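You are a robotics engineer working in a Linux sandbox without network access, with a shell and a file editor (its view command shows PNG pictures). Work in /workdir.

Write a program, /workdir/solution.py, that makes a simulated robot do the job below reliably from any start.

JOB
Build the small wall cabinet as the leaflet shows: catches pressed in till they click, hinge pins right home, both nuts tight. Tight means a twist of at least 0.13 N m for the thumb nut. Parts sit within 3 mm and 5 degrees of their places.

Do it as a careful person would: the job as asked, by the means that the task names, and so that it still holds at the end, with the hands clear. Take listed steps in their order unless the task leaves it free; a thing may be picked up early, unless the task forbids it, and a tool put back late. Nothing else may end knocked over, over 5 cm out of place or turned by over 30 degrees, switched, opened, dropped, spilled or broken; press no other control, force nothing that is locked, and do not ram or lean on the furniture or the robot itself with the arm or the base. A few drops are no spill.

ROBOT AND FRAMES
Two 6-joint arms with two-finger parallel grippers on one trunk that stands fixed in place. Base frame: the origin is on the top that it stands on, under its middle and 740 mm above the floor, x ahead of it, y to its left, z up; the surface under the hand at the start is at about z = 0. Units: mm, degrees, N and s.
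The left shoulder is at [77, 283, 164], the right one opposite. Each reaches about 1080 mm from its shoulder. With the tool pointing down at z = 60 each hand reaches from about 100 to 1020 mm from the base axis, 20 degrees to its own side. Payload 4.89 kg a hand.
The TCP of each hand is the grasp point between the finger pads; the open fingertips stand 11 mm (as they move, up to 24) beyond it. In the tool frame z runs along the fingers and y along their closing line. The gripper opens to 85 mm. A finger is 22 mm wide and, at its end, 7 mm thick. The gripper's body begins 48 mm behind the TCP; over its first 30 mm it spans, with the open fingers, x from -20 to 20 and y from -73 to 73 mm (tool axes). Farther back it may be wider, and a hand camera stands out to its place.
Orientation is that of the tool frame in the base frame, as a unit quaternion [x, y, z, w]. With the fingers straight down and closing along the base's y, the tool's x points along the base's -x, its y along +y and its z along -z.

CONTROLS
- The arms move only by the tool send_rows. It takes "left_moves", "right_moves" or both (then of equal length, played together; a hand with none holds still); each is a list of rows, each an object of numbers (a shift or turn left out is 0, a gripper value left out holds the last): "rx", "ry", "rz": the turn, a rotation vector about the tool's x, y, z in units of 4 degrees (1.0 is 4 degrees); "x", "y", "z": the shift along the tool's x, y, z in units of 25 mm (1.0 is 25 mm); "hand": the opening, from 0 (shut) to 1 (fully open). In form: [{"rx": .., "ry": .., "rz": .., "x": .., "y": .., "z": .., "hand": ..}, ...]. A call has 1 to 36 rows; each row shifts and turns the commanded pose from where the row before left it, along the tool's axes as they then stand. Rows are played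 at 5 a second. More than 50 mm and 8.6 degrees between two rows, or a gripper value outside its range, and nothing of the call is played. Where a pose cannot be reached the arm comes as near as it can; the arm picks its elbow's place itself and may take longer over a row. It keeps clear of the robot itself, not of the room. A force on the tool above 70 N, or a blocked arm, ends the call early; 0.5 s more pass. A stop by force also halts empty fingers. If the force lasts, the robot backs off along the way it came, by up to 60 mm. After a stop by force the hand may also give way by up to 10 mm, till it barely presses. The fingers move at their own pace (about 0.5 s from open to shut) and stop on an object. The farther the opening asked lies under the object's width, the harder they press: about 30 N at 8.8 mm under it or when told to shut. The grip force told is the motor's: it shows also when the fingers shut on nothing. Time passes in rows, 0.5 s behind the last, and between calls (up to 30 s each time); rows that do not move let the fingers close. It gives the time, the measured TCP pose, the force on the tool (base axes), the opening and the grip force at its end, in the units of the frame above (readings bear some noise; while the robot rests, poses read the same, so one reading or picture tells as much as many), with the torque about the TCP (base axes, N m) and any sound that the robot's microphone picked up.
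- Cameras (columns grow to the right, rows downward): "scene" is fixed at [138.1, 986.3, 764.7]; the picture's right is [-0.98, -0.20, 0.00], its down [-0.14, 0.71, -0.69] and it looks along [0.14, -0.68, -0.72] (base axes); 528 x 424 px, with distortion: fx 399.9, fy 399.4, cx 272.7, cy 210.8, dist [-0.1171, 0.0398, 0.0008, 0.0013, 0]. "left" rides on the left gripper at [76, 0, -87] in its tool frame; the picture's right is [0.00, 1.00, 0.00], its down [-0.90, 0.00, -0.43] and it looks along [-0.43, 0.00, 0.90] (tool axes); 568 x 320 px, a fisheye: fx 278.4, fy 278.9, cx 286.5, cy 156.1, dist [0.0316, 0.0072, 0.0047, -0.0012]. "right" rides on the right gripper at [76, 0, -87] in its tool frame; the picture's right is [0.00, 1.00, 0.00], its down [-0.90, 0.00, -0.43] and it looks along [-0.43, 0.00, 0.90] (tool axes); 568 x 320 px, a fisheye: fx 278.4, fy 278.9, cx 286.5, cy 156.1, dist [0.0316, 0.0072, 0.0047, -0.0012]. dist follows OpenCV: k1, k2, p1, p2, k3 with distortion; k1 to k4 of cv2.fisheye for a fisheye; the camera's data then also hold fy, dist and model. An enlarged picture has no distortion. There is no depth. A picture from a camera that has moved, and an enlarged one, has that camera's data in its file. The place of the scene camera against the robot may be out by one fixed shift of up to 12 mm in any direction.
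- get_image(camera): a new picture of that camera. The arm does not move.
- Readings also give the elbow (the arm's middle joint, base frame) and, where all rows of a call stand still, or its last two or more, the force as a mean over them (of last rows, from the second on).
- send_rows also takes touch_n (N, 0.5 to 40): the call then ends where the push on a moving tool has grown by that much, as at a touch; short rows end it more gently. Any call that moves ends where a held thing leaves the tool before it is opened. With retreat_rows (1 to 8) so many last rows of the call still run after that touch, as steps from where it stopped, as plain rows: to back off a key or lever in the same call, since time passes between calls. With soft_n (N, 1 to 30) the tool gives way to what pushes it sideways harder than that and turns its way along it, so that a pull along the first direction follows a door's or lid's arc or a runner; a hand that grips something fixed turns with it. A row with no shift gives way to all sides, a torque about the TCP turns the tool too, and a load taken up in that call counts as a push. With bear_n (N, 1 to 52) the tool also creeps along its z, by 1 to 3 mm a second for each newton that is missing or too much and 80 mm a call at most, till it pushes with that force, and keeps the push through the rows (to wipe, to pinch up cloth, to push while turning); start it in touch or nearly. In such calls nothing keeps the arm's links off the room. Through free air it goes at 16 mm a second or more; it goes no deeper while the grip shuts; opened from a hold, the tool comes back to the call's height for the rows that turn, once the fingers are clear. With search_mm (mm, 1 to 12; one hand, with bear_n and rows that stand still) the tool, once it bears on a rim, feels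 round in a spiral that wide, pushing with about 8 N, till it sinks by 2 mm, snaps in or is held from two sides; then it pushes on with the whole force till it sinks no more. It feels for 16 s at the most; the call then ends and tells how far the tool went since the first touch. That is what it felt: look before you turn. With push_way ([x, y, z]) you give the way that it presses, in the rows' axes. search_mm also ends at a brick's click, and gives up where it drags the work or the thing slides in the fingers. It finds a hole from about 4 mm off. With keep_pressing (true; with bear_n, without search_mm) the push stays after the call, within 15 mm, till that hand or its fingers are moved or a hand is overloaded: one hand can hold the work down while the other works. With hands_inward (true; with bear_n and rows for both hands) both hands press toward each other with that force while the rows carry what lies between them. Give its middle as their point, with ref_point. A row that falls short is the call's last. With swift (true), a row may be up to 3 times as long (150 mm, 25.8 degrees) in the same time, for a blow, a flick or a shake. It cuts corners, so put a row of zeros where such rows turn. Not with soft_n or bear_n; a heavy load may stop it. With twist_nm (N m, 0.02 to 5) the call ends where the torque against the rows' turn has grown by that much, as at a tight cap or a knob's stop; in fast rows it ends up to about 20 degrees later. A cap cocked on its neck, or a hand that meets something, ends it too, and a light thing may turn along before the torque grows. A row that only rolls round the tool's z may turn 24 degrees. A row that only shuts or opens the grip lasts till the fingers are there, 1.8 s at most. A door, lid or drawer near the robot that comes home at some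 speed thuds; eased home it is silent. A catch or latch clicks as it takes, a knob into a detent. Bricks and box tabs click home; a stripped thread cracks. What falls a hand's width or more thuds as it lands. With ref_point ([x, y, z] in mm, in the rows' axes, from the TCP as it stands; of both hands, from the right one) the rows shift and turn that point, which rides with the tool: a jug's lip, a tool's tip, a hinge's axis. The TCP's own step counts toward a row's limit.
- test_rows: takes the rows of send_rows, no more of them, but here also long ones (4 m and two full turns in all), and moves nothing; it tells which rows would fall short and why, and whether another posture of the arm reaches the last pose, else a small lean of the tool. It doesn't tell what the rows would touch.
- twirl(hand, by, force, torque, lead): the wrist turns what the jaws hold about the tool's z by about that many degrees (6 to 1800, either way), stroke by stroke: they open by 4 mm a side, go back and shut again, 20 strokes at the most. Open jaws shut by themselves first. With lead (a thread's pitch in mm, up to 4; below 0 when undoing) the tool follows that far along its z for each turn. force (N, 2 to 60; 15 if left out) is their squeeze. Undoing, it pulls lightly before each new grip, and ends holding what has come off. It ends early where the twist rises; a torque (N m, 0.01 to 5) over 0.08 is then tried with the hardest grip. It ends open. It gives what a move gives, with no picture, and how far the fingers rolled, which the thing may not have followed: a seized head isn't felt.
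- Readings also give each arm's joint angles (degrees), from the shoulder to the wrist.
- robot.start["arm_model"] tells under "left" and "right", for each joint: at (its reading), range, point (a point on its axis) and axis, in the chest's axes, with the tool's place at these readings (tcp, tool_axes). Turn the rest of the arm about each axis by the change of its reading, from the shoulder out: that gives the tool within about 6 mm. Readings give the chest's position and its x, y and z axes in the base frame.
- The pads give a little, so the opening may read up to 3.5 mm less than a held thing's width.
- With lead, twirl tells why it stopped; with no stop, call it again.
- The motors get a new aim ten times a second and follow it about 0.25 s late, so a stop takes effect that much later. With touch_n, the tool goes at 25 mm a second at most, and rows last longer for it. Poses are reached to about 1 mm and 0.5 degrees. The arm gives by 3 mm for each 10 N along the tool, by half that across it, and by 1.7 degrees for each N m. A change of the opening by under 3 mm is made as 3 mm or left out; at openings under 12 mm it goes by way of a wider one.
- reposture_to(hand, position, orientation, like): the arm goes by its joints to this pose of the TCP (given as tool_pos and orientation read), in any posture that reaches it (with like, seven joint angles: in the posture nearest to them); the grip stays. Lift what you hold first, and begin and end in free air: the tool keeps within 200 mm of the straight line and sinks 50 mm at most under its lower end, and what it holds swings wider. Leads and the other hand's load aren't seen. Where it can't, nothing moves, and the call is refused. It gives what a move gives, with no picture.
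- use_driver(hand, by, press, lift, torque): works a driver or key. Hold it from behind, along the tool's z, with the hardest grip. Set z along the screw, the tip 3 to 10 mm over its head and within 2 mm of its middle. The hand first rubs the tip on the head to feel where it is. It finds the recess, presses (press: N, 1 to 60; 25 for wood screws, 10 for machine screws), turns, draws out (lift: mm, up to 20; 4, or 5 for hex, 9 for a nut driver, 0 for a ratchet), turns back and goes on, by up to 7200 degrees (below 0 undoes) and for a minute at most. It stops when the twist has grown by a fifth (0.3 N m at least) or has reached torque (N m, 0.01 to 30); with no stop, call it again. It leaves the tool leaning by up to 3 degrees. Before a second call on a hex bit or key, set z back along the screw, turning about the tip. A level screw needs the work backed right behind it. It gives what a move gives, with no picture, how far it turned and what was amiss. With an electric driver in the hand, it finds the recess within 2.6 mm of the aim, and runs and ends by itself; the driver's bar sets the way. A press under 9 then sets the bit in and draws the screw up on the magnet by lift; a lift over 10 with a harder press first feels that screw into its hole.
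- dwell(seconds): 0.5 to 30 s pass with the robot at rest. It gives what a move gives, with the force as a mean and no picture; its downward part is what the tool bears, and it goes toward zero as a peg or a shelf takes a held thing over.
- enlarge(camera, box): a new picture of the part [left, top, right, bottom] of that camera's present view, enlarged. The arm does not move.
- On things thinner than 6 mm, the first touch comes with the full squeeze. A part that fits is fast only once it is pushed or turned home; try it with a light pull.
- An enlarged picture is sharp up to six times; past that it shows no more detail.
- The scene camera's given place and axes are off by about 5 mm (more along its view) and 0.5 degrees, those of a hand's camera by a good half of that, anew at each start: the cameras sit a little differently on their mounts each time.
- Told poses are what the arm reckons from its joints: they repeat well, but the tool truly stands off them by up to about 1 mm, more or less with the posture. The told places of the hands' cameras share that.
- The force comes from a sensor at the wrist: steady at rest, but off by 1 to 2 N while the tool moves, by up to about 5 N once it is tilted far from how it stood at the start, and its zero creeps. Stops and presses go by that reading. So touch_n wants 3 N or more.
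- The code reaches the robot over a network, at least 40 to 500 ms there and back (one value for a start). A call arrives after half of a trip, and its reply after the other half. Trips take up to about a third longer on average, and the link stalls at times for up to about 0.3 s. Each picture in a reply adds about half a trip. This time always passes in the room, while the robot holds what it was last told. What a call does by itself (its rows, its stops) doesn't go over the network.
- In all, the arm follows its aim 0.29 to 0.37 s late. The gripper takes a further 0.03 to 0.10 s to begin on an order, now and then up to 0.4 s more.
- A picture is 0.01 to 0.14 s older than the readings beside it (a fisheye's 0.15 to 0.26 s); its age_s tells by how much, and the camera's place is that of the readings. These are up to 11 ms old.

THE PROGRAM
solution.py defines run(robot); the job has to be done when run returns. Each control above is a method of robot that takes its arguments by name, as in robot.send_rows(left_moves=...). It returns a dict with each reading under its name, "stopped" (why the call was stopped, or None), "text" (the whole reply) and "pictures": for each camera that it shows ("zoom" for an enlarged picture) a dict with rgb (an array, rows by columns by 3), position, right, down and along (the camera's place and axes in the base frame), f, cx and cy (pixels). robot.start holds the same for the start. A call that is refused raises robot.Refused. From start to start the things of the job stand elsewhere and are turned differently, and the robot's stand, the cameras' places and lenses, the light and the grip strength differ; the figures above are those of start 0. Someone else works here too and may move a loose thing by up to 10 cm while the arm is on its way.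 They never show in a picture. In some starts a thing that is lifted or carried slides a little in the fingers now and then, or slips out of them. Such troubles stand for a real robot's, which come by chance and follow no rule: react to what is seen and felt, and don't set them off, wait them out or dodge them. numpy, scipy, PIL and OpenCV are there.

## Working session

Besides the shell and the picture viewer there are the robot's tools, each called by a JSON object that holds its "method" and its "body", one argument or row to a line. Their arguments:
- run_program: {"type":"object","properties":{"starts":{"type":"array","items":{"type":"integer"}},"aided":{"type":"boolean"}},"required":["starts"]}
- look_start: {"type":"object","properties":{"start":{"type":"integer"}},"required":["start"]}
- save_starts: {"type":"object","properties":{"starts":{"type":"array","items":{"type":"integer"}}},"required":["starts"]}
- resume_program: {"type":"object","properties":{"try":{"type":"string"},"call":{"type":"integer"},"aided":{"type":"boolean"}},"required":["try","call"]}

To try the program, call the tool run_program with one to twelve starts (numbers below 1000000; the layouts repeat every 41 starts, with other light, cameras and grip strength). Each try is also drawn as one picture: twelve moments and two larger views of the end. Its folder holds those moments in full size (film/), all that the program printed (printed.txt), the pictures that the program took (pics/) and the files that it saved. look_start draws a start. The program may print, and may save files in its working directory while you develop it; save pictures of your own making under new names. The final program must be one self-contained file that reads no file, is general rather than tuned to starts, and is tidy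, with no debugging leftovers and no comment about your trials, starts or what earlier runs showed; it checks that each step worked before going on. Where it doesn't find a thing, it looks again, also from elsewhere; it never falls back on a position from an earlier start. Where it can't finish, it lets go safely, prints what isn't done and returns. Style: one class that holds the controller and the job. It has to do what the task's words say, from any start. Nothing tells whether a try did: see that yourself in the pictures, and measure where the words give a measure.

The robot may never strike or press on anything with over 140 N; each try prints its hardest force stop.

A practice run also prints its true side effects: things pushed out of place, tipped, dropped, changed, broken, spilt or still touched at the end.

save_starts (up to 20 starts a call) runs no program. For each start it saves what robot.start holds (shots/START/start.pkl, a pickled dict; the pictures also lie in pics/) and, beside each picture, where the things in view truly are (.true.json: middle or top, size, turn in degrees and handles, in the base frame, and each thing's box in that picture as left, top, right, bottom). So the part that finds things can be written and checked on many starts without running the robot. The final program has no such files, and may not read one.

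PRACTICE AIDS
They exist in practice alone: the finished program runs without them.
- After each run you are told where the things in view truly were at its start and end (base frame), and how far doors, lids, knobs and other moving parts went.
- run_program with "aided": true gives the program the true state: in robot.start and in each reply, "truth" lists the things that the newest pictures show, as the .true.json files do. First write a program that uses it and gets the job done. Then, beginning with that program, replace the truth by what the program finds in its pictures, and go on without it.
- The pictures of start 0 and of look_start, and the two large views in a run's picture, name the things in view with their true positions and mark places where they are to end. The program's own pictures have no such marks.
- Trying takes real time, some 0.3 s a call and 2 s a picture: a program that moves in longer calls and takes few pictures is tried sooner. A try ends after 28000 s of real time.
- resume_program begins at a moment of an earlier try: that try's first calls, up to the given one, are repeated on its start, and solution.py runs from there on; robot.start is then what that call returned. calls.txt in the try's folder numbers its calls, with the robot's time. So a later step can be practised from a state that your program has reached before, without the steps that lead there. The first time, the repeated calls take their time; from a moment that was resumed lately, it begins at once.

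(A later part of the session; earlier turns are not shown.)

```bash
cd /workdir && cat src/30_vision.py src/35_fit.py src/40_find.py
```

```text
    # ------------------------------------------------------------------ pictures

    @staticmethod
    def camera_axes(picture):
        return Rotation.from_matrix(np.array([picture["right"], picture["down"], picture["along"]]).T).as_matrix()

    def shoot(self, hand, points, near=False):
        """An enlarged picture from a hand at rest that just holds these points."""
        seen = at(inv(self.pose(hand) @ self.mount[hand]), points)
        seen = seen[:, :2] / np.maximum(seen[:, 2:], 0.4 * norm(seen)[:, None])
        low, high = seen.min(0), seen.max(0)
        middle, half = (low + high) / 2, max((high - low).max() / 2, 0.17)
        ends = np.array([middle - (half, 0), middle + (half, 0)])
        lens = self.lens[hand]
        angle = np.arctan(norm(ends))
        angle = angle * (1 + np.polyval(np.r_[lens["dist"][::-1], 0], angle ** 2))
        pixels = (lens["cx"], lens["cy"]) + lens["f"] * angle[:, None] * unit(ends)
        rows, columns = lens["rgb"].shape[:2]
        row = int(np.clip(pixels[:, 1].mean(), 4, rows - 4))
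        box = [int(np.clip(pixels[0, 0], 0, columns - 60)), row - 4, int(np.clip(pixels[1, 0], 60, columns)), row + 4]
        picture = self.call("enlarge", camera=hand, box=box)["pictures"]["zoom"]
        tool = self.pose(hand)
        tool[:3, :3] = self.axes_fix @ self.camera_axes(picture) @ MOUNT[:3, :3].T
        picture = {"rgb": picture["rgb"].astype(np.float32), "f": picture["f"], "hand": hand, "tool": tool,
                   "centre": np.array([picture["cx"], picture["cy"]]), "width": self.width(hand)}
        picture["free"] = self.free_view(picture, near)
        return picture

    @staticmethod
    def ring(centre, radius, count=16):
        angles = np.linspace(0, 2 * np.pi, count, endpoint=False)
        return np.asarray(centre, float) + radius * np.c_[np.cos(angles), np.sin(angles), np.zeros(count)]


    def camera(self, picture):
        return picture["tool"] @ self.mount[picture["hand"]]

    @staticmethod
    def project(picture, points):
        """Pixels of points given in the camera's frame."""
        return picture["centre"] + picture["f"] * points[..., :2] / np.maximum(points[..., 2:], 1.0)

    def free_view(self, picture, near):
        """The mask of a picture's pixels that neither the robot nor its load hides; near things only the hands hide."""
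        hand = picture["hand"]
        balls = []
        for h, T in ((hand, picture["tool"]), (OTHER[hand], self.pose(OTHER[hand]))):
            arm = self.joints(h, T)
            balls += [self.hand_balls(h, T) + (0, 0, 0, 2.0 if h in self.calibrated else 6.0)]
            balls += [links + (0, 0, 0, 14.0) for links in (arm or ())[1:2 if h == hand else 4] if not near]
        balls = np.vstack(balls)
        centres = at(inv(self.camera(picture)), balls[:, :3])
        mask = np.ones(picture["rgb"].shape[:2], np.uint8)
        for centre, radius in zip(centres, balls[:, 3]):
            if centre[2] > radius + 4:
                across = unit(np.cross(centre, (1.0, 0.0, 0.0)))
                rim = at(np.c_[across, np.cross(unit(centre), across), centre, centre], self.ring((0, 0, 0), radius))
                cv2.fillConvexPoly(mask, self.project(picture, rim).clip(-4000, 4000).astype(np.int32), 0)
        mask[:4], mask[-4:], mask[:, :4], mask[:, -4:] = 0, 0, 0, 0
        return mask

    def in_sight(self, picture, points):
        """Which of the points (camera frame) the picture shows."""
        pixels = self.project(picture, points).clip(0, np.array(picture["free"].shape[::-1]) - 1).astype(int)
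        return (points[..., 2] > 10) & (picture["free"][pixels[..., 1], pixels[..., 0]] > 0)

    def flatten(self, picture, image, centre, cells, scale):
        """An image of the picture as a map of the level plane round a centre, and where that map holds."""
        steps = np.arange(-cells, cells + 1) * scale
        points = np.asarray(centre, float) + np.dstack([*np.meshgrid(steps, steps), np.zeros((len(steps),) * 2)])
        points = at(inv(self.camera(picture)), points)
        blur = 0.4 * scale * picture["f"] / max(self.camera(picture)[2, 3] - centre[2], 50.0)
        pixels = self.project(picture, points).astype(np.float32)
        flat = cv2.remap(cv2.GaussianBlur(image, (0, 0), blur), pixels[..., 0], pixels[..., 1], cv2.INTER_LINEAR,
                         None, cv2.BORDER_REPLICATE)
        return flat, self.in_sight(picture, points)

    @staticmethod
    def traced(edges, mapping):
        """Edges on a plane that `mapping` takes points to: places, directions and normals to the brighter side."""
        places = mapping(edges[:, :3])
        along = unit(mapping(edges[:, :3] + 0.1 * edges[:, 3:6]) - places)
        normals = along[:, ::-1] * (-1, 1)
        normals[((mapping(edges[:, :3] + 0.1 * edges[:, 6:]) - places) * normals).sum(1) < 0] *= -1
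        return places, along, normals

    def scan(self, picture, shade, outline, pose, radius, turns, scale, count=1):
        """The best places (score, pose) of an outline, shifted up to a radius from a pose and turned about z."""
        eye = self.camera(picture)[:3, 3]
        level = at(pose, outline(at(inv(pose), eye))[:, :3])[:, 2].mean()
        centre = np.r_[pose[:2, 3], level]
        poses = [shift(*centre) @ spin(UP * turn) @ shift(*-centre) @ pose for turn in turns]
        traces = [self.traced(moved(T, outline(at(inv(T), eye))),
                              lambda p: (eye + (p - eye) * (level - eye[2]) / (p[:, 2:] - eye[2]) - centre)[:, :2] / scale)
                  for T in poses]
        margin = int(max(np.abs(trace[0]).max() for trace in traces)) + 2
        cells = margin + int(radius / scale)
        flat, seen = self.flatten(picture, shade(picture["rgb"]), centre, cells, scale)
        flat = cv2.GaussianBlur(flat, (0, 0), 0.7)
        slope = np.array(np.gradient(flat)[::-1])
        maps = np.float32(np.r_[slope / (np.hypot(*slope) + 0.03 * np.abs(flat) + 1.0), [np.ones_like(flat)]] * seen)
        scores = []
        for places, _, normals in traces:
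            sums = []
            for layer, values in zip(maps, (*normals.T, 1.0)):
                template = np.zeros((2 * margin + 1,) * 2, np.float32)
                np.add.at(template, tuple(np.round(places[:, ::-1] + margin).astype(int).T), values)
                sums.append(cv2.matchTemplate(layer, template, cv2.TM_CCORR))
            scores.append((sums[0] + sums[1]) / (0.2 * len(places) + 0.8 * np.maximum(sums[2], 0.4 * len(places))))
        best, which = np.max(scores, 0), np.argmax(scores, 0)
        rows, columns = np.nonzero(best >= cv2.dilate(best, np.ones((2 * int(6 / scale) + 3,) * 2)))
        order = np.argsort(-best[rows, columns])[:count]
        return [(float(best[r, c]), shift(*(np.array([c, r]) - cells + margin) * scale) @ poses[which[r, c]])
                for r, c in zip(rows[order], columns[order])]

    def colours(self, picture, points):
        """The picture's colours at points of the base frame."""
        pixels = self.project(picture, at(inv(self.camera(picture)), points)).astype(np.float32)[None]
        return cv2.remap(picture["rgb"], pixels, None, cv2.INTER_LINEAR, None, cv2.BORDER_REPLICATE)[0]

    def match(self, picture, shade, edges, reach):
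        """For edges in the camera's frame: the nearest like edges in the picture, their normals and contrasts."""
        pixels, along, normals = self.traced(edges, lambda points: self.project(picture, points))
        steps = np.arange(-np.ceil(reach) - 3, np.ceil(reach) + 3.1, 0.5)
        profile = 0
        for offset in (-1.5, 0, 1.5):
            grid = ((pixels + offset * along)[:, None] + normals[:, None] * steps[:, None]).astype(np.float32)
            profile += cv2.remap(shade, grid[..., 0], grid[..., 1], cv2.INTER_LINEAR, None, cv2.BORDER_REPLICATE) / 3
        slope = 2 * gaussian_filter1d(profile, 1.6, axis=1, order=1)
        slope = np.where(edges[:, 6:].any(1)[:, None], slope, np.abs(slope))
        peaks = np.zeros(slope.shape, bool)
        peaks[:, 5:-5] = (slope[:, 5:-5] >= slope[:, 4:-6]) & (slope[:, 5:-5] > slope[:, 6:-4])
        merit = np.where(peaks, np.sqrt(np.maximum(slope, 0)) * np.exp(-0.5 * (steps / reach) ** 2), 0)
        best, rows = merit.argmax(1).clip(1, len(steps) - 2), np.arange(len(edges))
        a, b, c = (slope[rows, best + k] for k in (-1, 0, 1))
        offsets = steps[best] + (0.25 * (a - c) / np.minimum(a - 2 * b + c, -1e-6)).clip(-0.5, 0.5)
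        return pixels + normals * offsets[:, None], normals, np.where(merit[rows, best] > 0, b, 0)

    def fit(self, views, pose, spread, reaches=(4.0, 2.0, 1.0, 0.5), hidden=True):
        """Moves a pose till its outlines lie on the edges of the pictures.

        A view is (picture, shade, outline). `spread` tells how far the pose may be off along and round its
        own axes, `reaches` how far (mm) each round looks. Gives the pose and the share of edges found.
        """
        spread, values, share = np.asarray(spread, float), np.zeros(6), 0.0
        shades = [np.ascontiguousarray(shade(picture["rgb"]), np.float32) for picture, shade, _ in views]

        def placed(v):
            return pose @ shift(*v[:3] * spread[:3]) @ spin(v[3:] * spread[3:])

        for reach in reaches:
            pairs = []
            for (picture, _, outline), shade in zip(views, shades):
                to_camera = inv(self.camera(picture))
                T = to_camera @ placed(values)
                edges = outline(inv(T)[:3, 3])
                if hidden:
                    edges = edges[self.in_sight(picture, at(T, edges[:, :3]))]
                if len(edges) >= 4:
                    pixels = max(reach * picture["f"] / np.median(at(T, edges[:, :3])[:, 2]), 1.5)
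                    found = self.match(picture, shade, moved(T, edges), pixels)
                    pairs.append((picture, to_camera, edges[:, :3], *found, np.full(len(edges), pixels)))
            if not pairs:
                return pose, 0.0
            contrast, width = (np.concatenate([pair[i] for pair in pairs]) for i in (5, 6))
            trust = np.minimum(contrast / (0.5 * np.percentile(contrast, 70) + 1e-6), 1) * (contrast > 1.0)

            def misses(v):
                return np.concatenate([((self.project(picture, at(to_camera @ placed(v), points)) - aims) * normals)
                                       .sum(1) for picture, to_camera, points, aims, normals, _, _ in pairs])

            for softness in (1.0, 0.5, 0.3, 0.3):
                miss = misses(values)
                slopes = np.array([(misses(values + 1e-3 * e) - miss) / 1e-3 for e in np.eye(6)])
                weight = trust / (1 + (miss / (softness * width)) ** 2) ** 2 / np.maximum(width / 3, 1) ** 2
                values -= np.linalg.solve(slopes * weight @ slopes.T + np.eye(6), slopes @ (weight * miss) + values)
            share = np.mean((np.abs(misses(values)) < np.maximum(0.6 * width, 1.0)) & (contrast > 1.5))
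        return placed(values), share

    # ------------------------------------------------------------------ finding things

    def add(self, name, pose):
        thing = SimpleNamespace(name=name, pose=pose, seat=None, in_hand=None, width=None, sought=False)
        self.things.append(thing)
        return thing

    def forget(self, *things):
        self.things = [other for other in self.things if not any(other is thing for thing in things)]

    def loose(self, *names):
        return [thing for thing in self.things if thing.name in names and thing.seat is None]

    def fitted(self, name):
        return [thing for thing in self.things if thing.name == name and thing.seat is not None]

    def missing(self, name):
        """How many things of a kind have not been found."""
        return KINDS[name].count - sum(thing.name.split()[-1] == name.split()[-1] for thing in self.things)

    def set_cabinet(self, pose):
        self.cabinet.pose = pose
        for thing in self.things:
            if thing.seat is not None:
                thing.pose = pose @ thing.seat

    @staticmethod
    def covers(thing, points, margin):
        outline, places = corners(thing.name, margin), at(inv(thing.pose), points)
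        return ((places > outline.min(0)) & (places < outline.max(0)))[..., :2].all(-1)

    def taken_up(self, name, pose, but=None):
        """Whether another known thing is at this place."""
        carriers = ("strip", "rack") if KINDS[name].boxes[0][1][0] > 50 else ("strip",)
        return any(self.covers(thing, pose[:3, 3], 4.0) for thing in self.things
                   if thing is not but and thing.name not in carriers)

    def spot(self, picture, name, pose, radius, turns=None, count=40):
        """The places (score, pose) round a pose where a picture shows a thing of this kind, best first."""
        sort = KINDS[name]
        turns = np.arange(0, max(sort.turn, 1), sort.step) if turns is None else turns
        scale = min(sort.scale, max(radius / 30, sort.scale / 2))
        return [(score, T) for score, T in self.scan(picture, sort.shade, sort.outline, pose, radius, turns, scale, count)
                if score > sort.least and (not sort.looks or sort.looks(lambda points: self.colours(picture, at(T, points))))]

    def heights(self, name, pose):
        """The heights at which a thing may rest at a place."""
        heights = KINDS[name].heights
        for carrier in self.loose("strip" if name in SMALL_PARTS + ("pin",) else "rack" if name == "rail" else None):
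            return [max(heights) if self.covers(carrier, pose[:3, 3], 3.0) else min(heights)]
        return heights

    def along_sight(self, picture, name, pose, height):
        """A pose moved along the line of sight to rest at a height. Outside its cradle a pin lies on its head and tip."""
        sight = pose[:3, 3] - self.camera(picture)[:3, 3]
        tilt = 4.45 if name == "pin" and height != KINDS[name].heights[0] else 0
        return frame(pose[:3, 3] + sight * (height - pose[2, 3]) / sight[2], yaw_of(pose)) @ spin((0, tilt, 0))

    def pick_out(self, name, pictures):
        """Adds the missing things of a kind where the pictures show them best and agree."""
        sort, found = KINDS[name], []
        for i, picture in enumerate(pictures if self.missing(name) else ()):
            for score, T in self.spot(picture, name, frame((*at(picture["tool"], (-20, 0, 0))[:2], sort.heights[0])), 330):
                score -= 0.12 * sum(other == name and norm(place - T[:2, 3]) < 20 for other, place in self.mistaken)
                if name in SMALL_PARTS:
                    score -= 0.4 * max(0.8 - self.openness(picture, T[:3, 3]), 0)
                if score > sort.least and 0 < T[0, 3] < 640 and norm(self.clutter[:, :2] - T[:2, 3]).min() > 12:
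                    found += [(score - 0.005 * k, i, self.along_sight(picture, name, T, height))
                              for k, height in enumerate(self.heights(name, T))]
        if not found:
            return
        scores, sources, poses = (np.array(column) for column in zip(*found))
        backing = (scores - sort.least) * np.exp(-(cdist(poses[:, :3, 3], poses[:, :3, 3]) / 12) ** 2)
        merits = scores + 0.25 * sum((backing * (sources == i)).max(1) * (sources != i) for i in set(sources))
        for k in np.argsort(-merits):
            if self.missing(name) and not self.taken_up(name, poses[k]):
                self.add(name, self.hinge_side(pictures[sources[k]], name, poses[k]) if name in ("cabinet", "door") else poses[k])

    def hinge_side(self, picture, name, pose):
        """The pose or its half turn, whichever has the knuckles where the picture shows them."""
        outline = knuckle_outline(((98, 112), (136, 150)), HINGE_Z) if name == "cabinet" else knuckle_outline(((113, 135),), 0.5)
        pose, _ = self.fit([(picture, lightness, KINDS[name].outline)], pose, (5, 5, 5, 0, 0, 2), (4, 2, 1))
        return max((pose @ S for S in HALF_TURN),
                   key=lambda T: self.scan(picture, lightness, outline, T, 4, (0,), 1.0)[0][0])

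    def shows_table(self, picture, points):
        """Which of the points a picture shows at all, and which of them with the bare table behind."""
        if "hues" not in picture:
            rgb = cv2.GaussianBlur(picture["rgb"], (0, 0), 1.5)
            hues = rgb / (rgb.sum(-1, keepdims=True) + 1)
            free = hues[picture["free"] > 0]
            green = free @ (-0.75, 1, -0.25)
            picture["hues"] = hues - np.median(free[green >= np.percentile(green, 75)], 0)
        shown = self.in_sight(picture, at(inv(self.camera(picture)), points))
        return shown, shown & (norm(self.colours(dict(picture, rgb=picture["hues"]), points)) < 0.035)

    def openness(self, picture, place):
        """The share of bare table or strip round a place."""
        around = self.ring(place * (1, 1, 0.5), 23, 24)
        shown, bare = self.shows_table(picture, around)
        for strip in self.loose("strip"):
            bare |= self.covers(strip, around, 8.0)
        return bare[shown].sum() / max(shown.sum(), 8)

    def map_table(self, pictures):
        """Notes the bare places on the table, and tall things that are not part of the job."""
        def against_table(points):
            return np.any([self.shows_table(picture, points) for picture in pictures], 0)

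        points = np.array([(x, y, 0.0) for x in range(130, 560, 25) for y in range(-400, 420, 25)])
        self.bare_places = points[np.all([against_table(points + offset)[1] for offset in self.ring((0, 0, 0), 22, 8)], 0)]
        xs, ys = np.meshgrid(np.arange(100, 640, 8.0), np.arange(-760, -150, 8.0))
        points = np.c_[xs.ravel(), ys.ravel(), np.full(xs.size, 65.0)]
        seen, bare = against_table(points)
        strange = seen & ~bare
        for thing in self.things:
            strange &= ~self.covers(thing, points, 25.0)
        strange = cv2.morphologyEx(strange.reshape(xs.shape).astype(np.uint8), cv2.MORPH_OPEN, np.ones((4, 4)))
        columns = points[strange.ravel() > 0]
        self.clutter = np.vstack([(0, 0, -1000, 0), *(np.c_[columns[:, :2], np.full((len(columns), 2), (z, 5))]
                                                      for z in (25, 45, 62, 80))])

    def add_fixtures(self, pictures):
        """The leaflet behind the cabinet, the rack under the boards and the strip under the pins."""
        if self.missing("leaflet"):
            far_side = at(self.cabinet.pose, corners("cabinet"))[:, 0].max()
            behind = frame((far_side + 30, self.cabinet.pose[1, 3], 0))
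            leaflets = [entry for picture in pictures for entry in self.spot(picture, "leaflet", behind, 140, (-2, 0, 2))
                        if 0 < entry[1][0, 3] - far_side < 130]
            leaflet = self.add("leaflet", max(leaflets, key=lambda entry: entry[0])[1] if leaflets else shift(-15) @ behind)
            self.wall = max(self.wall, leaflet.pose[0, 3] + 185)
        divider, rails = self.loose("divider"), self.loose("rail")
        if divider and rails:
            self.forget(*self.loose("rack"))
            side = np.sign(at(inv(divider[0].pose), rails[0].pose[:3, 3])[1])
            self.add("rack", divider[0].pose @ shift(0, side * 106, -35))
        pins = [thing.pose[:3, 3] for thing in self.loose("pin")]
        if len(pins) == 2 and abs(norm(pins[1] - pins[0]) - 322) < 25:
            self.forget(*self.loose("strip"))
            along = pins[1] - pins[0]
            self.add("strip", frame((*np.mean(pins, 0)[:2], 0), np.degrees(np.arctan2(along[1], along[0]))))

    def take_stock(self, pictures):
        """Notes where the parts that are not fitted yet lie."""
        self.forget(*self.loose(*PARTS))
        self.clutter = self.clutter[:1]
        self.pick_out("cabinet", pictures)
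        if self.missing("cabinet"):
            return
        self.cabinet, = self.loose("cabinet")
        for name in LARGE_PARTS:
            self.add_fixtures(pictures)
            self.pick_out(name, pictures)
        self.add_fixtures(pictures)
        self.map_table(pictures)
        for name in SMALL_PARTS:
            self.pick_out(name, pictures)

    def survey(self):
        """Looks over the table, and from more places if something is missing."""
        pictures = []
        for views in VIEWS:
            for hand, place, yaw in views:
                if self.go(hand, frame(place, yaw) @ DOWN, opening=85):
                    sight = at(self.pose(hand) @ MOUNT, [(-198, -270, 300), (198, 126, 300)])
                    pictures.append(self.shoot(hand, sight))
            self.take_stock(pictures)
            if len(self.mistaken) < 2 and not any(self.missing(name) for name in PARTS):
                break
        self.note("stock", [(t.name, *t.pose[:2, 3].round().tolist(), round(yaw_of(t.pose))) for t in self.things if t.seat is None])
        if self.cabinet is None:
            raise RuntimeError("the cabinet was not found")

    def examine(self, hand, thing, radius=14.0):
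        """Measures a thing from where the hand is; False if it is not within the radius of its known place."""
        sort = KINDS[thing.name]
        picture = self.shoot(hand, at(thing.pose, corners(thing.name, radius + 6)), radius < 30)
        turns = np.arange(-3 * sort.step, 3.1 * sort.step, sort.step / 2) if sort.turn else (0,)
        if sort.turn and (sort.step > 15 or radius > 30):
            turns = np.arange(0, sort.turn, min(sort.step, 10))
        found = []
        for height in self.heights(thing.name, thing.pose):
            guess = self.along_sight(picture, thing.name, thing.pose, height)
            for _, T in [entry for entry in self.spot(picture, thing.name, guess, radius, turns, 5)
                         if not self.taken_up(thing.name, entry[1], thing)][:1]:
                T, share = self.fit([(picture, sort.shade, sort.fine or sort.outline)], T,
                                    (3, 3, 0.3 + 2 * sort.pitch, 0, sort.pitch, 5 * bool(sort.turn)), (2, 1, 0.5, 0.3))
                found.append((norm(T[:2, 3] - thing.pose[:2, 3]), share, T))
        self.note(thing.name, "examine", [(round(d, 1), round(share, 2), T[:3, 3].round(1), round(yaw_of(T), 1), round(57.3 * T[2, 0], 1)) for d, share, T in found])
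        if found:
            thing.pose = min(found, key=lambda entry: 0.04 * entry[0] - entry[1])[2]
        return bool(found)

    def find_cabinet(self, picture, radius=12.0):
        """Measures the cabinet in a picture; False if it is not within the radius of its known place."""
        shut = self.fitted("door")
        outline, offset = (panelled_outline, shut[0].seat) if shut else (cabinet_outline, np.eye(4))
        span = 5.0 if radius < 30 else 30.0
        gauged = picture["hand"] in self.calibrated
        score, pose = max((self.scan(picture, lightness, outline, shift(z=z) @ self.cabinet.pose @ offset, radius,
                                     np.arange(-span, span + 0.1), 1.5 if radius < 30 else 2.5)[0]
                           for z in ((0,) if gauged else (0, -8, 8))), key=lambda entry: entry[0])
        pose, share = self.fit([(picture, lightness, outline)], pose, (4, 4, 0.5 if gauged else 10, 0.05, 0.05, 2),
                               (2.5, 1.2, 0.6, 0.4))
        if not gauged:
            pose[2, 3] = offset[2, 3]
        if shut:
            pose, _ = self.fit([(picture, lightness, face_outline)], pose, (0.3, 0.3, 0.3, 0, 0, 0.1), (1.0, 0.6, 0.4))
        pose = pose @ inv(offset)
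        self.note("cabinet", round(score, 2), round(share, 2), pose[:3, 3].round(2), round(yaw_of(pose), 2))
        if share < 0.7 or score < 0.36:
            return False
        self.set_cabinet(frame(pose[:3, 3], yaw_of(pose)))
        return True

    def glance(self, hand):
        """Measures the cabinet from where the hand is."""
        picture = self.shoot(hand, at(self.cabinet.pose, corners("cabinet", 8))[1::2])
        return self.find_cabinet(picture)

    def sight_hinge(self, hand, side):
        """Measures the cabinet by the corner where a pin goes in; False if that is not near its known place."""
        middle, corner = shift(side * 124, HINGE_Y, HINGE_Z), corner_outline(side)
        pose = self.cabinet.pose @ middle
        picture = self.shoot(hand, at(pose, [(side * x, y, 0) for x in (-45, 85) for y in (-35, 90)]), True)
        score, pose = self.scan(picture, lightness, lambda eye: np.vstack([corner, barrel_outline(eye)]), pose, 18,
                                np.arange(-6, 6.1), 1.0)[0]
        pose, share = self.fit([(picture, lightness, lambda eye: corner)], pose, (2, 2, 0, 0, 0, 1), (1.5, 0.8, 0.4))
        door = pose
        pose, ends = self.fit([(picture, lightness, barrel_ends)], pose, (1, 0, 0, 0, 0, 0), (1.5, 0.8, 0.4))
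        self.note("  hinge", round(score, 2), round(share, 2), round(ends, 2), (inv(self.cabinet.pose @ middle) @ pose)[:2, 3].round(2), round(yaw_of(pose), 2), (inv(door) @ pose)[0, 3].round(2))
        if score > 0.45 and share > 0.7:
            self.set_cabinet(pose @ inv(middle))
        return score > 0.45 and share > 0.7

    def over_cabinet(self, hand, height, opening=None):
        """Takes the hand over the cabinet, the camera looking across it."""
        centre = self.cabinet.pose[:3, 3]
        yaw = (yaw_of(self.cabinet.pose) + 45) % 90 - 45
        towards = unit(np.array([60.0, 420.0 * SIDE[hand], 0.0]) - centre)
        return any(self.go(hand, frame(centre + nearer * towards, yaw) @ shift(-25, 0, height) @ DOWN, opening=opening)
                   for nearer in (0, 40, 80, 130))

    def look_for_cabinet(self, hand):
        for height, radius in ((250, 130), (340, 160)):
            if self.over_cabinet(hand, height):
                picture = self.shoot(hand, at(self.cabinet.pose, corners("cabinet", height / 5)))
                if self.find_cabinet(picture) or self.find_cabinet(picture, radius):
                    return picture
        raise RuntimeError("the cabinet was not found")

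    def calibrate(self, hand):
        """Finds how the camera sits on the hand: its tilt from the cabinet's rim, its place from the fingers."""
        high = self.look_for_cabinet(hand)
        rim, share = self.fit([(high, lightness, cabinet_outline)], self.cabinet.pose, (5, 5, 5, 1, 1, 1), (2, 1, 0.5, 0.5))
        if share > 0.8:
            turn = spin(high["tool"][:3, :3].T @ np.degrees(np.cross(rim[:3, 2], UP)))
            self.mount[hand] = shift(*MOUNT[:3, 3]) @ turn @ shift(*-MOUNT[:3, 3]) @ MOUNT
        views = []
        for opening in (24.0, 70.0):
            self.over_cabinet(hand, 150, opening)
            half, tip = self.width(hand) / 2 + 14, fingertip(self.width(hand))
            picture = self.shoot(hand, at(self.pose(hand), [(11, y, z) for y in (-half, half) for z in (tip + 12, tip - 20)]))
            picture["tool"] = np.eye(4)
            views.append((picture, lightness, lambda eye, width=picture["width"]: finger_outline(width)))
        roughly = [self.fit(views[:1], shift(z=z), (6, 6, 0, 0, 0, 0), (7, 3, 1), hidden=False)[0] for z in (0, -7, 7)]
        fingers, share = max((self.fit(views, T, (4, 4, 4, 0, 0, 0.5), (3, 1.5, 0.6, 0.3), hidden=False) for T in roughly),
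                             key=lambda fit: fit[1])
        self.mount[hand] = inv(fingers) @ self.mount[hand]
        self.note("mount", hand, round(share, 2), (self.mount[hand] - MOUNT)[:3, 3].round(2), turn_between(MOUNT, self.mount[hand]).round(2))
        self.calibrated.add(hand)
        self.find_cabinet(high)
```

```bash
cd /workdir && cat src/50_handle.py
```

```text
    # ------------------------------------------------------------------ taking and placing

    def ease(self, hand, T, width, thing, lift):
        """How well the hand can work at T on a thing, coming from `lift` behind; below 0 where it cannot."""
        behind = T @ shift(z=-lift)
        arms = [self.joints(hand, pose) for pose in (T, behind)]
        if None in arms:
            return -np.inf
        gripper = self.gripper_balls(width)
        balls = np.vstack([np.c_[at(T, gripper[:, :3]), gripper[:, 3]], self.links(hand, T, 20)])
        room = self.clearance(balls, [thing]) + 1
        if room < 0 or (balls[:, 2] - balls[:, 3]).min() < -0.5:
            return -np.inf
        robot = -np.inf
        for heading in PARKING:
            other = self.parked(OTHER[hand], heading)
            robot = max(robot, min(self.robot_gap(hand, pose, width, other) for pose in (T, behind)))
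            if robot > 55:
                break
        if robot < 8:
            return -np.inf
        sight = self.clearance(beads(at(behind, MOUNT[:3, 3]), at(T, (0, 0, 10)), 4, 30), [thing]) > 0
        tried = sum(np.exp(-norm((T - H)[:3, 3]) / 30 - min(norm(turn_between(T, H @ S)) for S in HALF_TURN) / 30)
                    for other, H in self.hindered if other == hand)
        merit = 200 + 2 * min(room, 12) + 3 * min(robot, 30) + min(robot, 55) + 25 * sight + min(arms[0][0][2], 60) / 3 \
            + 3 * min(self.gap(balls, self.clutter), 10) - 80 * tried \
            - np.degrees(np.arccos(min(-T[2, 2], 1))) - max(abs(arms[0][0][5]) - 60, 0) / 12
        return max(merit, 1)

    def plans(self, thing, places, grasps):
        """The ways (merit, hand, grasp, width, turn) of taking a thing to one of the places, best first."""
        plans = []
        for hand in HANDS:
            for rank, (grasp, width) in enumerate(grasps):
                with self.imagine(thing, thing.pose, hand, inv(grasp)):
                    picks = [(self.ease(hand, thing.pose @ S @ grasp, width + SLACK, thing, 100), S)
                             for S in KINDS[thing.name].alike]
                    there = max(self.ease(hand, place @ grasp, width + 6, thing, 60) for place in places) \
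                        if max(here for here, _ in picks) > 0 else -np.inf
                plans += [(here + there - rank, hand, grasp, width, S) for here, S in picks if here + there > 0]
        return sorted(plans, key=lambda plan: -plan[0])

    def settle(self, hand, goal, back=(0, 0, 4), turns=True):
        """Aims the tool closely at a pose. Each move ends a little off at random, so the misses are averaged."""
        if self.move(hand, goal, step=15, touch_n=8, rest=3)["stopped"]:
            self.hindered.append((hand, goal @ shift(z=20)))
            self.back_off(hand, 60)
            raise RuntimeError("the hand met something")
        for count in range(1, 7):
            T = self.pose(hand)
            turn = turn_between(T, goal) * turns
            askew = abs(turn[2]) > 0.15 or norm(turn) > 0.4
            end = shift(*(goal - T)[:3, 3] / count) @ T @ spin(turn * askew)
            if self.move(hand, shift(*back) @ end @ spin(UP * 1.2 * askew), end, rest=3)["stopped"]:
                raise RuntimeError("the hand met something")
            if count > 1 and not askew:
                return

    def back_off(self, hand, distance):
        return self.move(hand, self.pose(hand) @ shift(z=-distance), step=30, rest=2)

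    def check_load(self, hand):
        thing = self.held[hand]
        if thing is not None and self.width(hand) < thing.width - 4:
            self.held[hand] = None
            self.forget(thing)
            self.note("LOST", thing.name, self.pose(hand)[:3, 3])
            raise RuntimeError("the " + thing.name + " slipped out of the fingers")

    def confirm(self, hand, thing):
        """Measures a thing from close by, and looks round for it if it is not there."""
        if self.examine(hand, thing):
            return
        self.mistaken.append((thing.name, thing.pose[:2, 3]))
        if thing.sought or not (self.go(hand, shift(z=110) @ self.pose(hand)) and self.examine(hand, thing, 120)):
            self.forget(*self.loose(*PARTS))
        thing.sought = True
        raise RuntimeError("the " + thing.name + " was not where it had been seen")

    def take(self, hand, thing, grasp, width, turn):
        """Measures a thing from behind its grasp, grips it and lifts it."""
        planned = thing.pose @ turn @ grasp
        self.confirm(hand, thing)
        goal = thing.pose @ turn @ grasp
        if norm((goal - planned)[:3, 3]) > 2 and self.ease(hand, goal, width + SLACK, thing, 100) < 0:
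            raise RuntimeError("the " + thing.name + " has to be taken in another way")
        tips = at(goal, [(x, y, fingertip(width)) for x in (-11, 11) for y in (-width / 2, width / 2)])
        goal = shift(z=max(0.8 - tips[:, 2].min(), 0)) @ goal
        self.settle(hand, goal @ shift(z=-28))
        self.move(hand, self.pose(hand) @ shift(z=28), touch_n=6, step=5, rest=2)
        if at(inv(goal), self.pose(hand)[:3, 3])[2] > -3:
            self.grip(hand, 0)
        self.note("  grip", self.width(hand), self.force(hand), at(inv(goal), self.pose(hand)[:3, 3]).round(2))
        if not width - 3.5 < self.width(hand) < width + 1.5:
            self.grip(hand, width + SLACK)
            self.back_off(hand, 80)
            self.confirm(hand, thing)
            self.hindered.append((hand, goal))
            raise RuntimeError("the grip missed the " + thing.name)
        error = inv(self.pose(hand)) @ thing.pose @ turn @ grasp
        thing.in_hand = shift(error[0, 3], 0, error[2, 3]) @ spin((0, turn_between(np.eye(4), error)[1], 0)) @ inv(grasp)
        thing.width, thing.sought, self.held[hand] = width, False, thing
        for heading in self.parkings(hand, [self.pose(hand) @ shift(z=-z) for z in (60, 104)])[:1]:
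            if self.robot_gap(hand, self.pose(hand) @ shift(z=-104)) < 20:
                self.park(OTHER[hand], heading)
        self.slide(hand, UP * 14, step=5)
        self.back_off(hand, 90)

    def pick(self, thing, plans):
        """Takes a thing by the first plan that the arm can follow; gives the hand, or None."""
        tried = []
        for _, hand, grasp, width, turn in plans:
            T = thing.pose @ turn @ grasp
            if len(tried) < 14 and not any(h == hand and np.allclose(T, H, atol=0.4) for h, H in tried):
                tried.append((hand, T))
                if self.go(hand, T @ shift(z=-100), [T], opening=width + SLACK):
                    self.note("pick", thing.name, hand, round(_), "lean", round(np.degrees(np.arccos(min(-T[2, 2], 1)))), "at", grasp[:3, 3].round())
                    self.take(hand, thing, grasp, width, turn)
                    return hand
                self.hindered.append((hand, T))
        return None

    def carry(self, hand, places, offset, **options):
        """Takes the held thing to `offset` beside the handiest of the places; gives its number, or None."""
        thing = self.held[hand]
        poses = [place @ inv(thing.in_hand) for place in places]
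        merits = [self.ease(hand, T, thing.width + 6, thing, 60) for T in poses]
        for i in np.argsort(merits)[::-1][:12]:
            if self.go(hand, shift(*offset) @ poses[i], [poses[i]], **options):
                return i
        return None

    def aim(self, hand, seat):
        """The tool's pose that has the held thing on a seat of the cabinet."""
        return self.cabinet.pose @ seat @ inv(self.held[hand].in_hand)

    def lower(self, hand, goal, force=5.0, beyond=2.0, step=5.0):
        """Goes down to a pose till it is felt; gives how far short of it the tool ended."""
        self.slide(hand, UP * (goal[2, 3] - beyond - self.pose(hand)[2, 3]), touch_n=force, step=step, rest=1)
        return self.pose(hand)[2, 3] - goal[2, 3]

    def feel_in(self, hand, force=8.0, reach=3.5, **options):
        return self.send(hand, [{}] * 2, bear_n=force, search_mm=reach, **options)

    def release(self, hand, seat=None, wider=9.0, back=80.0):
        thing, self.held[hand] = self.held[hand], None
        thing.seat = seat
        thing.pose = self.pose(hand) @ thing.in_hand if seat is None else self.cabinet.pose @ seat
        self.grip(hand, thing.width + wider)
        self.back_off(hand, back)

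    def put_down(self, hand, places):
        """Sets the held thing down on one of the places."""
        thing = self.held[hand]
        chosen = self.carry(hand, places, UP * 45)
        if chosen is None:
            raise RuntimeError("no way to put the " + thing.name + " down")
        goal = places[chosen] @ inv(thing.in_hand)
        self.settle(hand, shift(z=12) @ goal)
        self.note("  down", round(self.lower(hand, goal, 3.5, 1.0, 2.5), 2))
        self.release(hand)
        thing.pose[2, 3] = places[chosen][2, 3]

    def set_aside(self, hand):
        """Lays a small thing on the table, or a large one back where it was."""
        thing = self.held[hand]
        small = np.ptp(corners(thing.name), axis=0).max() < 100
        spots = [frame(spot + UP * min(KINDS[thing.name].heights), yaw) for spot in self.free_spots(thing)[:3]
                 for yaw in range(0, 360, 45)]
        self.put_down(hand, spots if small and spots else [thing.pose])

    def free_spots(self, thing):
        """Bare places on the table, roomy and central ones first."""
        points = self.bare_places
        rooms = [min(self.clearance(np.array([(x, y, z, 0) for z in (8, 60)]), [thing]),
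                     norm(self.clutter[:, :2] - (x, y)).min(), 70) for x, y, _ in points]
        spots = []
        for i in np.argsort(0.12 * norm(points - (240, 0, 0)) - rooms):
            if rooms[i] > 25 and all(norm(points[i] - spot) > 55 for spot in spots):
                spots.append(points[i])
        return spots[:6]

    def shift_nearer(self, thing, places):
        """Moves a thing to a free spot from where one hand can take it to the places."""
        sort, options = KINDS[thing.name], []
        for spot in self.free_spots(thing):
            poses = [frame(spot + UP * min(sort.heights), yaw) for yaw in range(0, 360, 30)]
            for pose in poses if sort.turn else poses[:1]:
                balls = filling(thing.name)
                if self.clearance(np.c_[at(pose, balls[:, :3]), balls[:, 3]], [thing]) > 12:
                    with self.imagine(thing, pose):
                        options += [(plan[0], pose) for plan in self.plans(thing, places, sort.grasps)[:1]]
            if len(options) > (5 if sort.turn else 1):
                break
        options.sort(key=lambda option: -option[0])
        rests = [pose @ S for merit, pose in options[:5] if merit > options[0][0] - 40
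                 for S in (sort.alike[::3] if not sort.turn else [np.eye(4)])]
        hand = rests and self.pick(thing, self.plans(thing, rests, sort.grasps + list(sort.makeshift)))
        if not hand:
            raise RuntimeError("no hand can take the " + thing.name)
        self.put_down(hand, rests)

    @contextmanager
    def imagine(self, thing, pose, hand=None, in_hand=None):
        """Has a thing at a pose, or in a hand, for the time of planning."""
        truth = thing.pose, thing.in_hand, self.held
        thing.pose, thing.in_hand = pose, in_hand
        self.held = {h: thing if h == hand else self.held[h] for h in HANDS}
        yield
        thing.pose, thing.in_hand, self.held = truth

    def fetch(self, name, places):
        """Gets a thing of this kind into a hand that can bring it to one of the places; gives that hand."""
        for hand in HANDS:
            if self.held[hand] is not None and self.held[hand].name == name:
                return hand
        if not self.loose(name):
            self.survey()
        if not self.loose(name):
            raise RuntimeError("no " + name + " was found")
        for relays_left in (2, 1, 0):
            choices = [(self.plans(thing, places, KINDS[name].grasps), thing) for thing in self.loose(name)]
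            for plans, thing in sorted(choices, key=lambda choice: -choice[0][0][0] if choice[0] else 0):
                hand = self.pick(thing, plans)
                if hand:
                    return hand
            if relays_left:
                self.shift_nearer(self.loose(name)[0], places)
        raise RuntimeError("no hand can bring the " + name)

    def bring(self, name, seat, offset, glance=None):
        """Fetches a part to `offset` (cabinet's axes) beside its seat and measures the cabinet from there.

        Gives the hand and the seat, turned as the part is.
        """
        seats = [seat @ S for S in KINDS[name].alike]
        hand = self.fetch(name, [self.cabinet.pose @ T for T in seats])
        for _ in range(2):
            chosen = self.carry(hand, [self.cabinet.pose @ T for T in seats], self.cabinet.pose[:3, :3] @ offset)
            if chosen is None:
                raise RuntimeError("no way to the cabinet with the " + name)
            if (glance or self.glance)(hand):
                self.measure_held(hand)
                return hand, seats[chosen]
            self.look_for_cabinet(hand)
        raise RuntimeError("the cabinet could not be measured")

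    def measure_held(self, hand):
        """Follows a thing that has slid in the fingers."""
        thing = self.held[hand]
        sort = KINDS[thing.name]
        if sort.gripped is None:
            return
        points = at(thing.in_hand, corners(thing.name, 5))
        points[:, 0] = np.maximum(points[:, 0], -18)
        picture = self.shoot(hand, at(self.pose(hand), points))
        centre = shift(z=fingertip(thing.width) - 8)

        def outline(eye):
            edges = placed_at(inv(centre) @ thing.in_hand, sort.gripped)(eye)
            x, y = edges[:, 0], np.abs(edges[:, 1])
            return edges[(x > 13) | (x > -13) & (y < 4.5) & (thing.width > 11)]

        spread = (2, 0.5, 4, 0, 2, 0.5) if sort.turn else (0, 0.5, 4, 0, 0, 0)
        fits = [self.fit([(picture, sort.shade, outline)], picture["tool"] @ centre @ shift(z=slid), spread,
                         (2.5, 1.2, 0.7, 0.4), hidden=False) for slid in (0, 4, 8)]
        pose, share = max(fits, key=lambda fit: fit[1] - 0.02 * norm((fit[0] - picture["tool"] @ centre)[:3, 3]))
        change = inv(picture["tool"] @ centre) @ pose
        self.note("  held", thing.name, round(share, 2), change[:3, 3].round(1), turn_between(np.eye(4), change)[1:].round(1))
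        if share > 0.75 and (norm(change[:3, 3]) > 2 or norm(turn_between(np.eye(4), change)) > 2):
            change[1, 3] = 0
            thing.in_hand = centre @ change @ inv(centre) @ thing.in_hand

    def measure_door(self, hand):
        """The door swivels, sags and slides on the stud that it is held by. Gives its pose."""
        door, self.held[hand] = self.held[hand], None
        picture = self.shoot(hand, at(self.pose(hand), [(x, y, 26) for x in (-40, 190) for y in (-170, 170)]))
        self.held[hand] = door
        stud = shift(*at(inv(door.in_hand), (0, 0, 18)))
        known = picture["tool"] @ door.in_hand @ stud
        views = [(picture, lightness, placed_at(inv(stud), face_outline)),
                 (picture, lightness, placed_at(inv(stud) @ shift(-stud[0, 3], STUDS[0][1]), stud_outline))]
        fits = []
        for slid in (0, 5, 10):
            _, pose = self.scan(picture, lightness, placed_at(inv(stud), door_outline), known @ shift(z=-slid), 0.1,
                                np.arange(-20, 20.1), 1.5)[0]
            fits.append(self.fit(views, pose, (0.3, 0.3, 0.5, 0.6, 0.6, 2), (3, 1.5, 0.7, 0.4)))
            if fits[-1][1] > 0.85:
                break
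        pose, share = max(fits, key=lambda fit: fit[1])
        change = inv(known) @ pose
        self.note("  held door", round(share, 2), change[:3, 3].round(2), turn_between(np.eye(4), change).round(2))
        if share < 0.65:
            raise RuntimeError("the door could not be measured in the hand")
        change[:2, 3] = 0
        door.in_hand = door.in_hand @ stud @ change @ inv(stud)
        return self.pose(hand) @ door.in_hand

    def note(self, *words):
        pass
```

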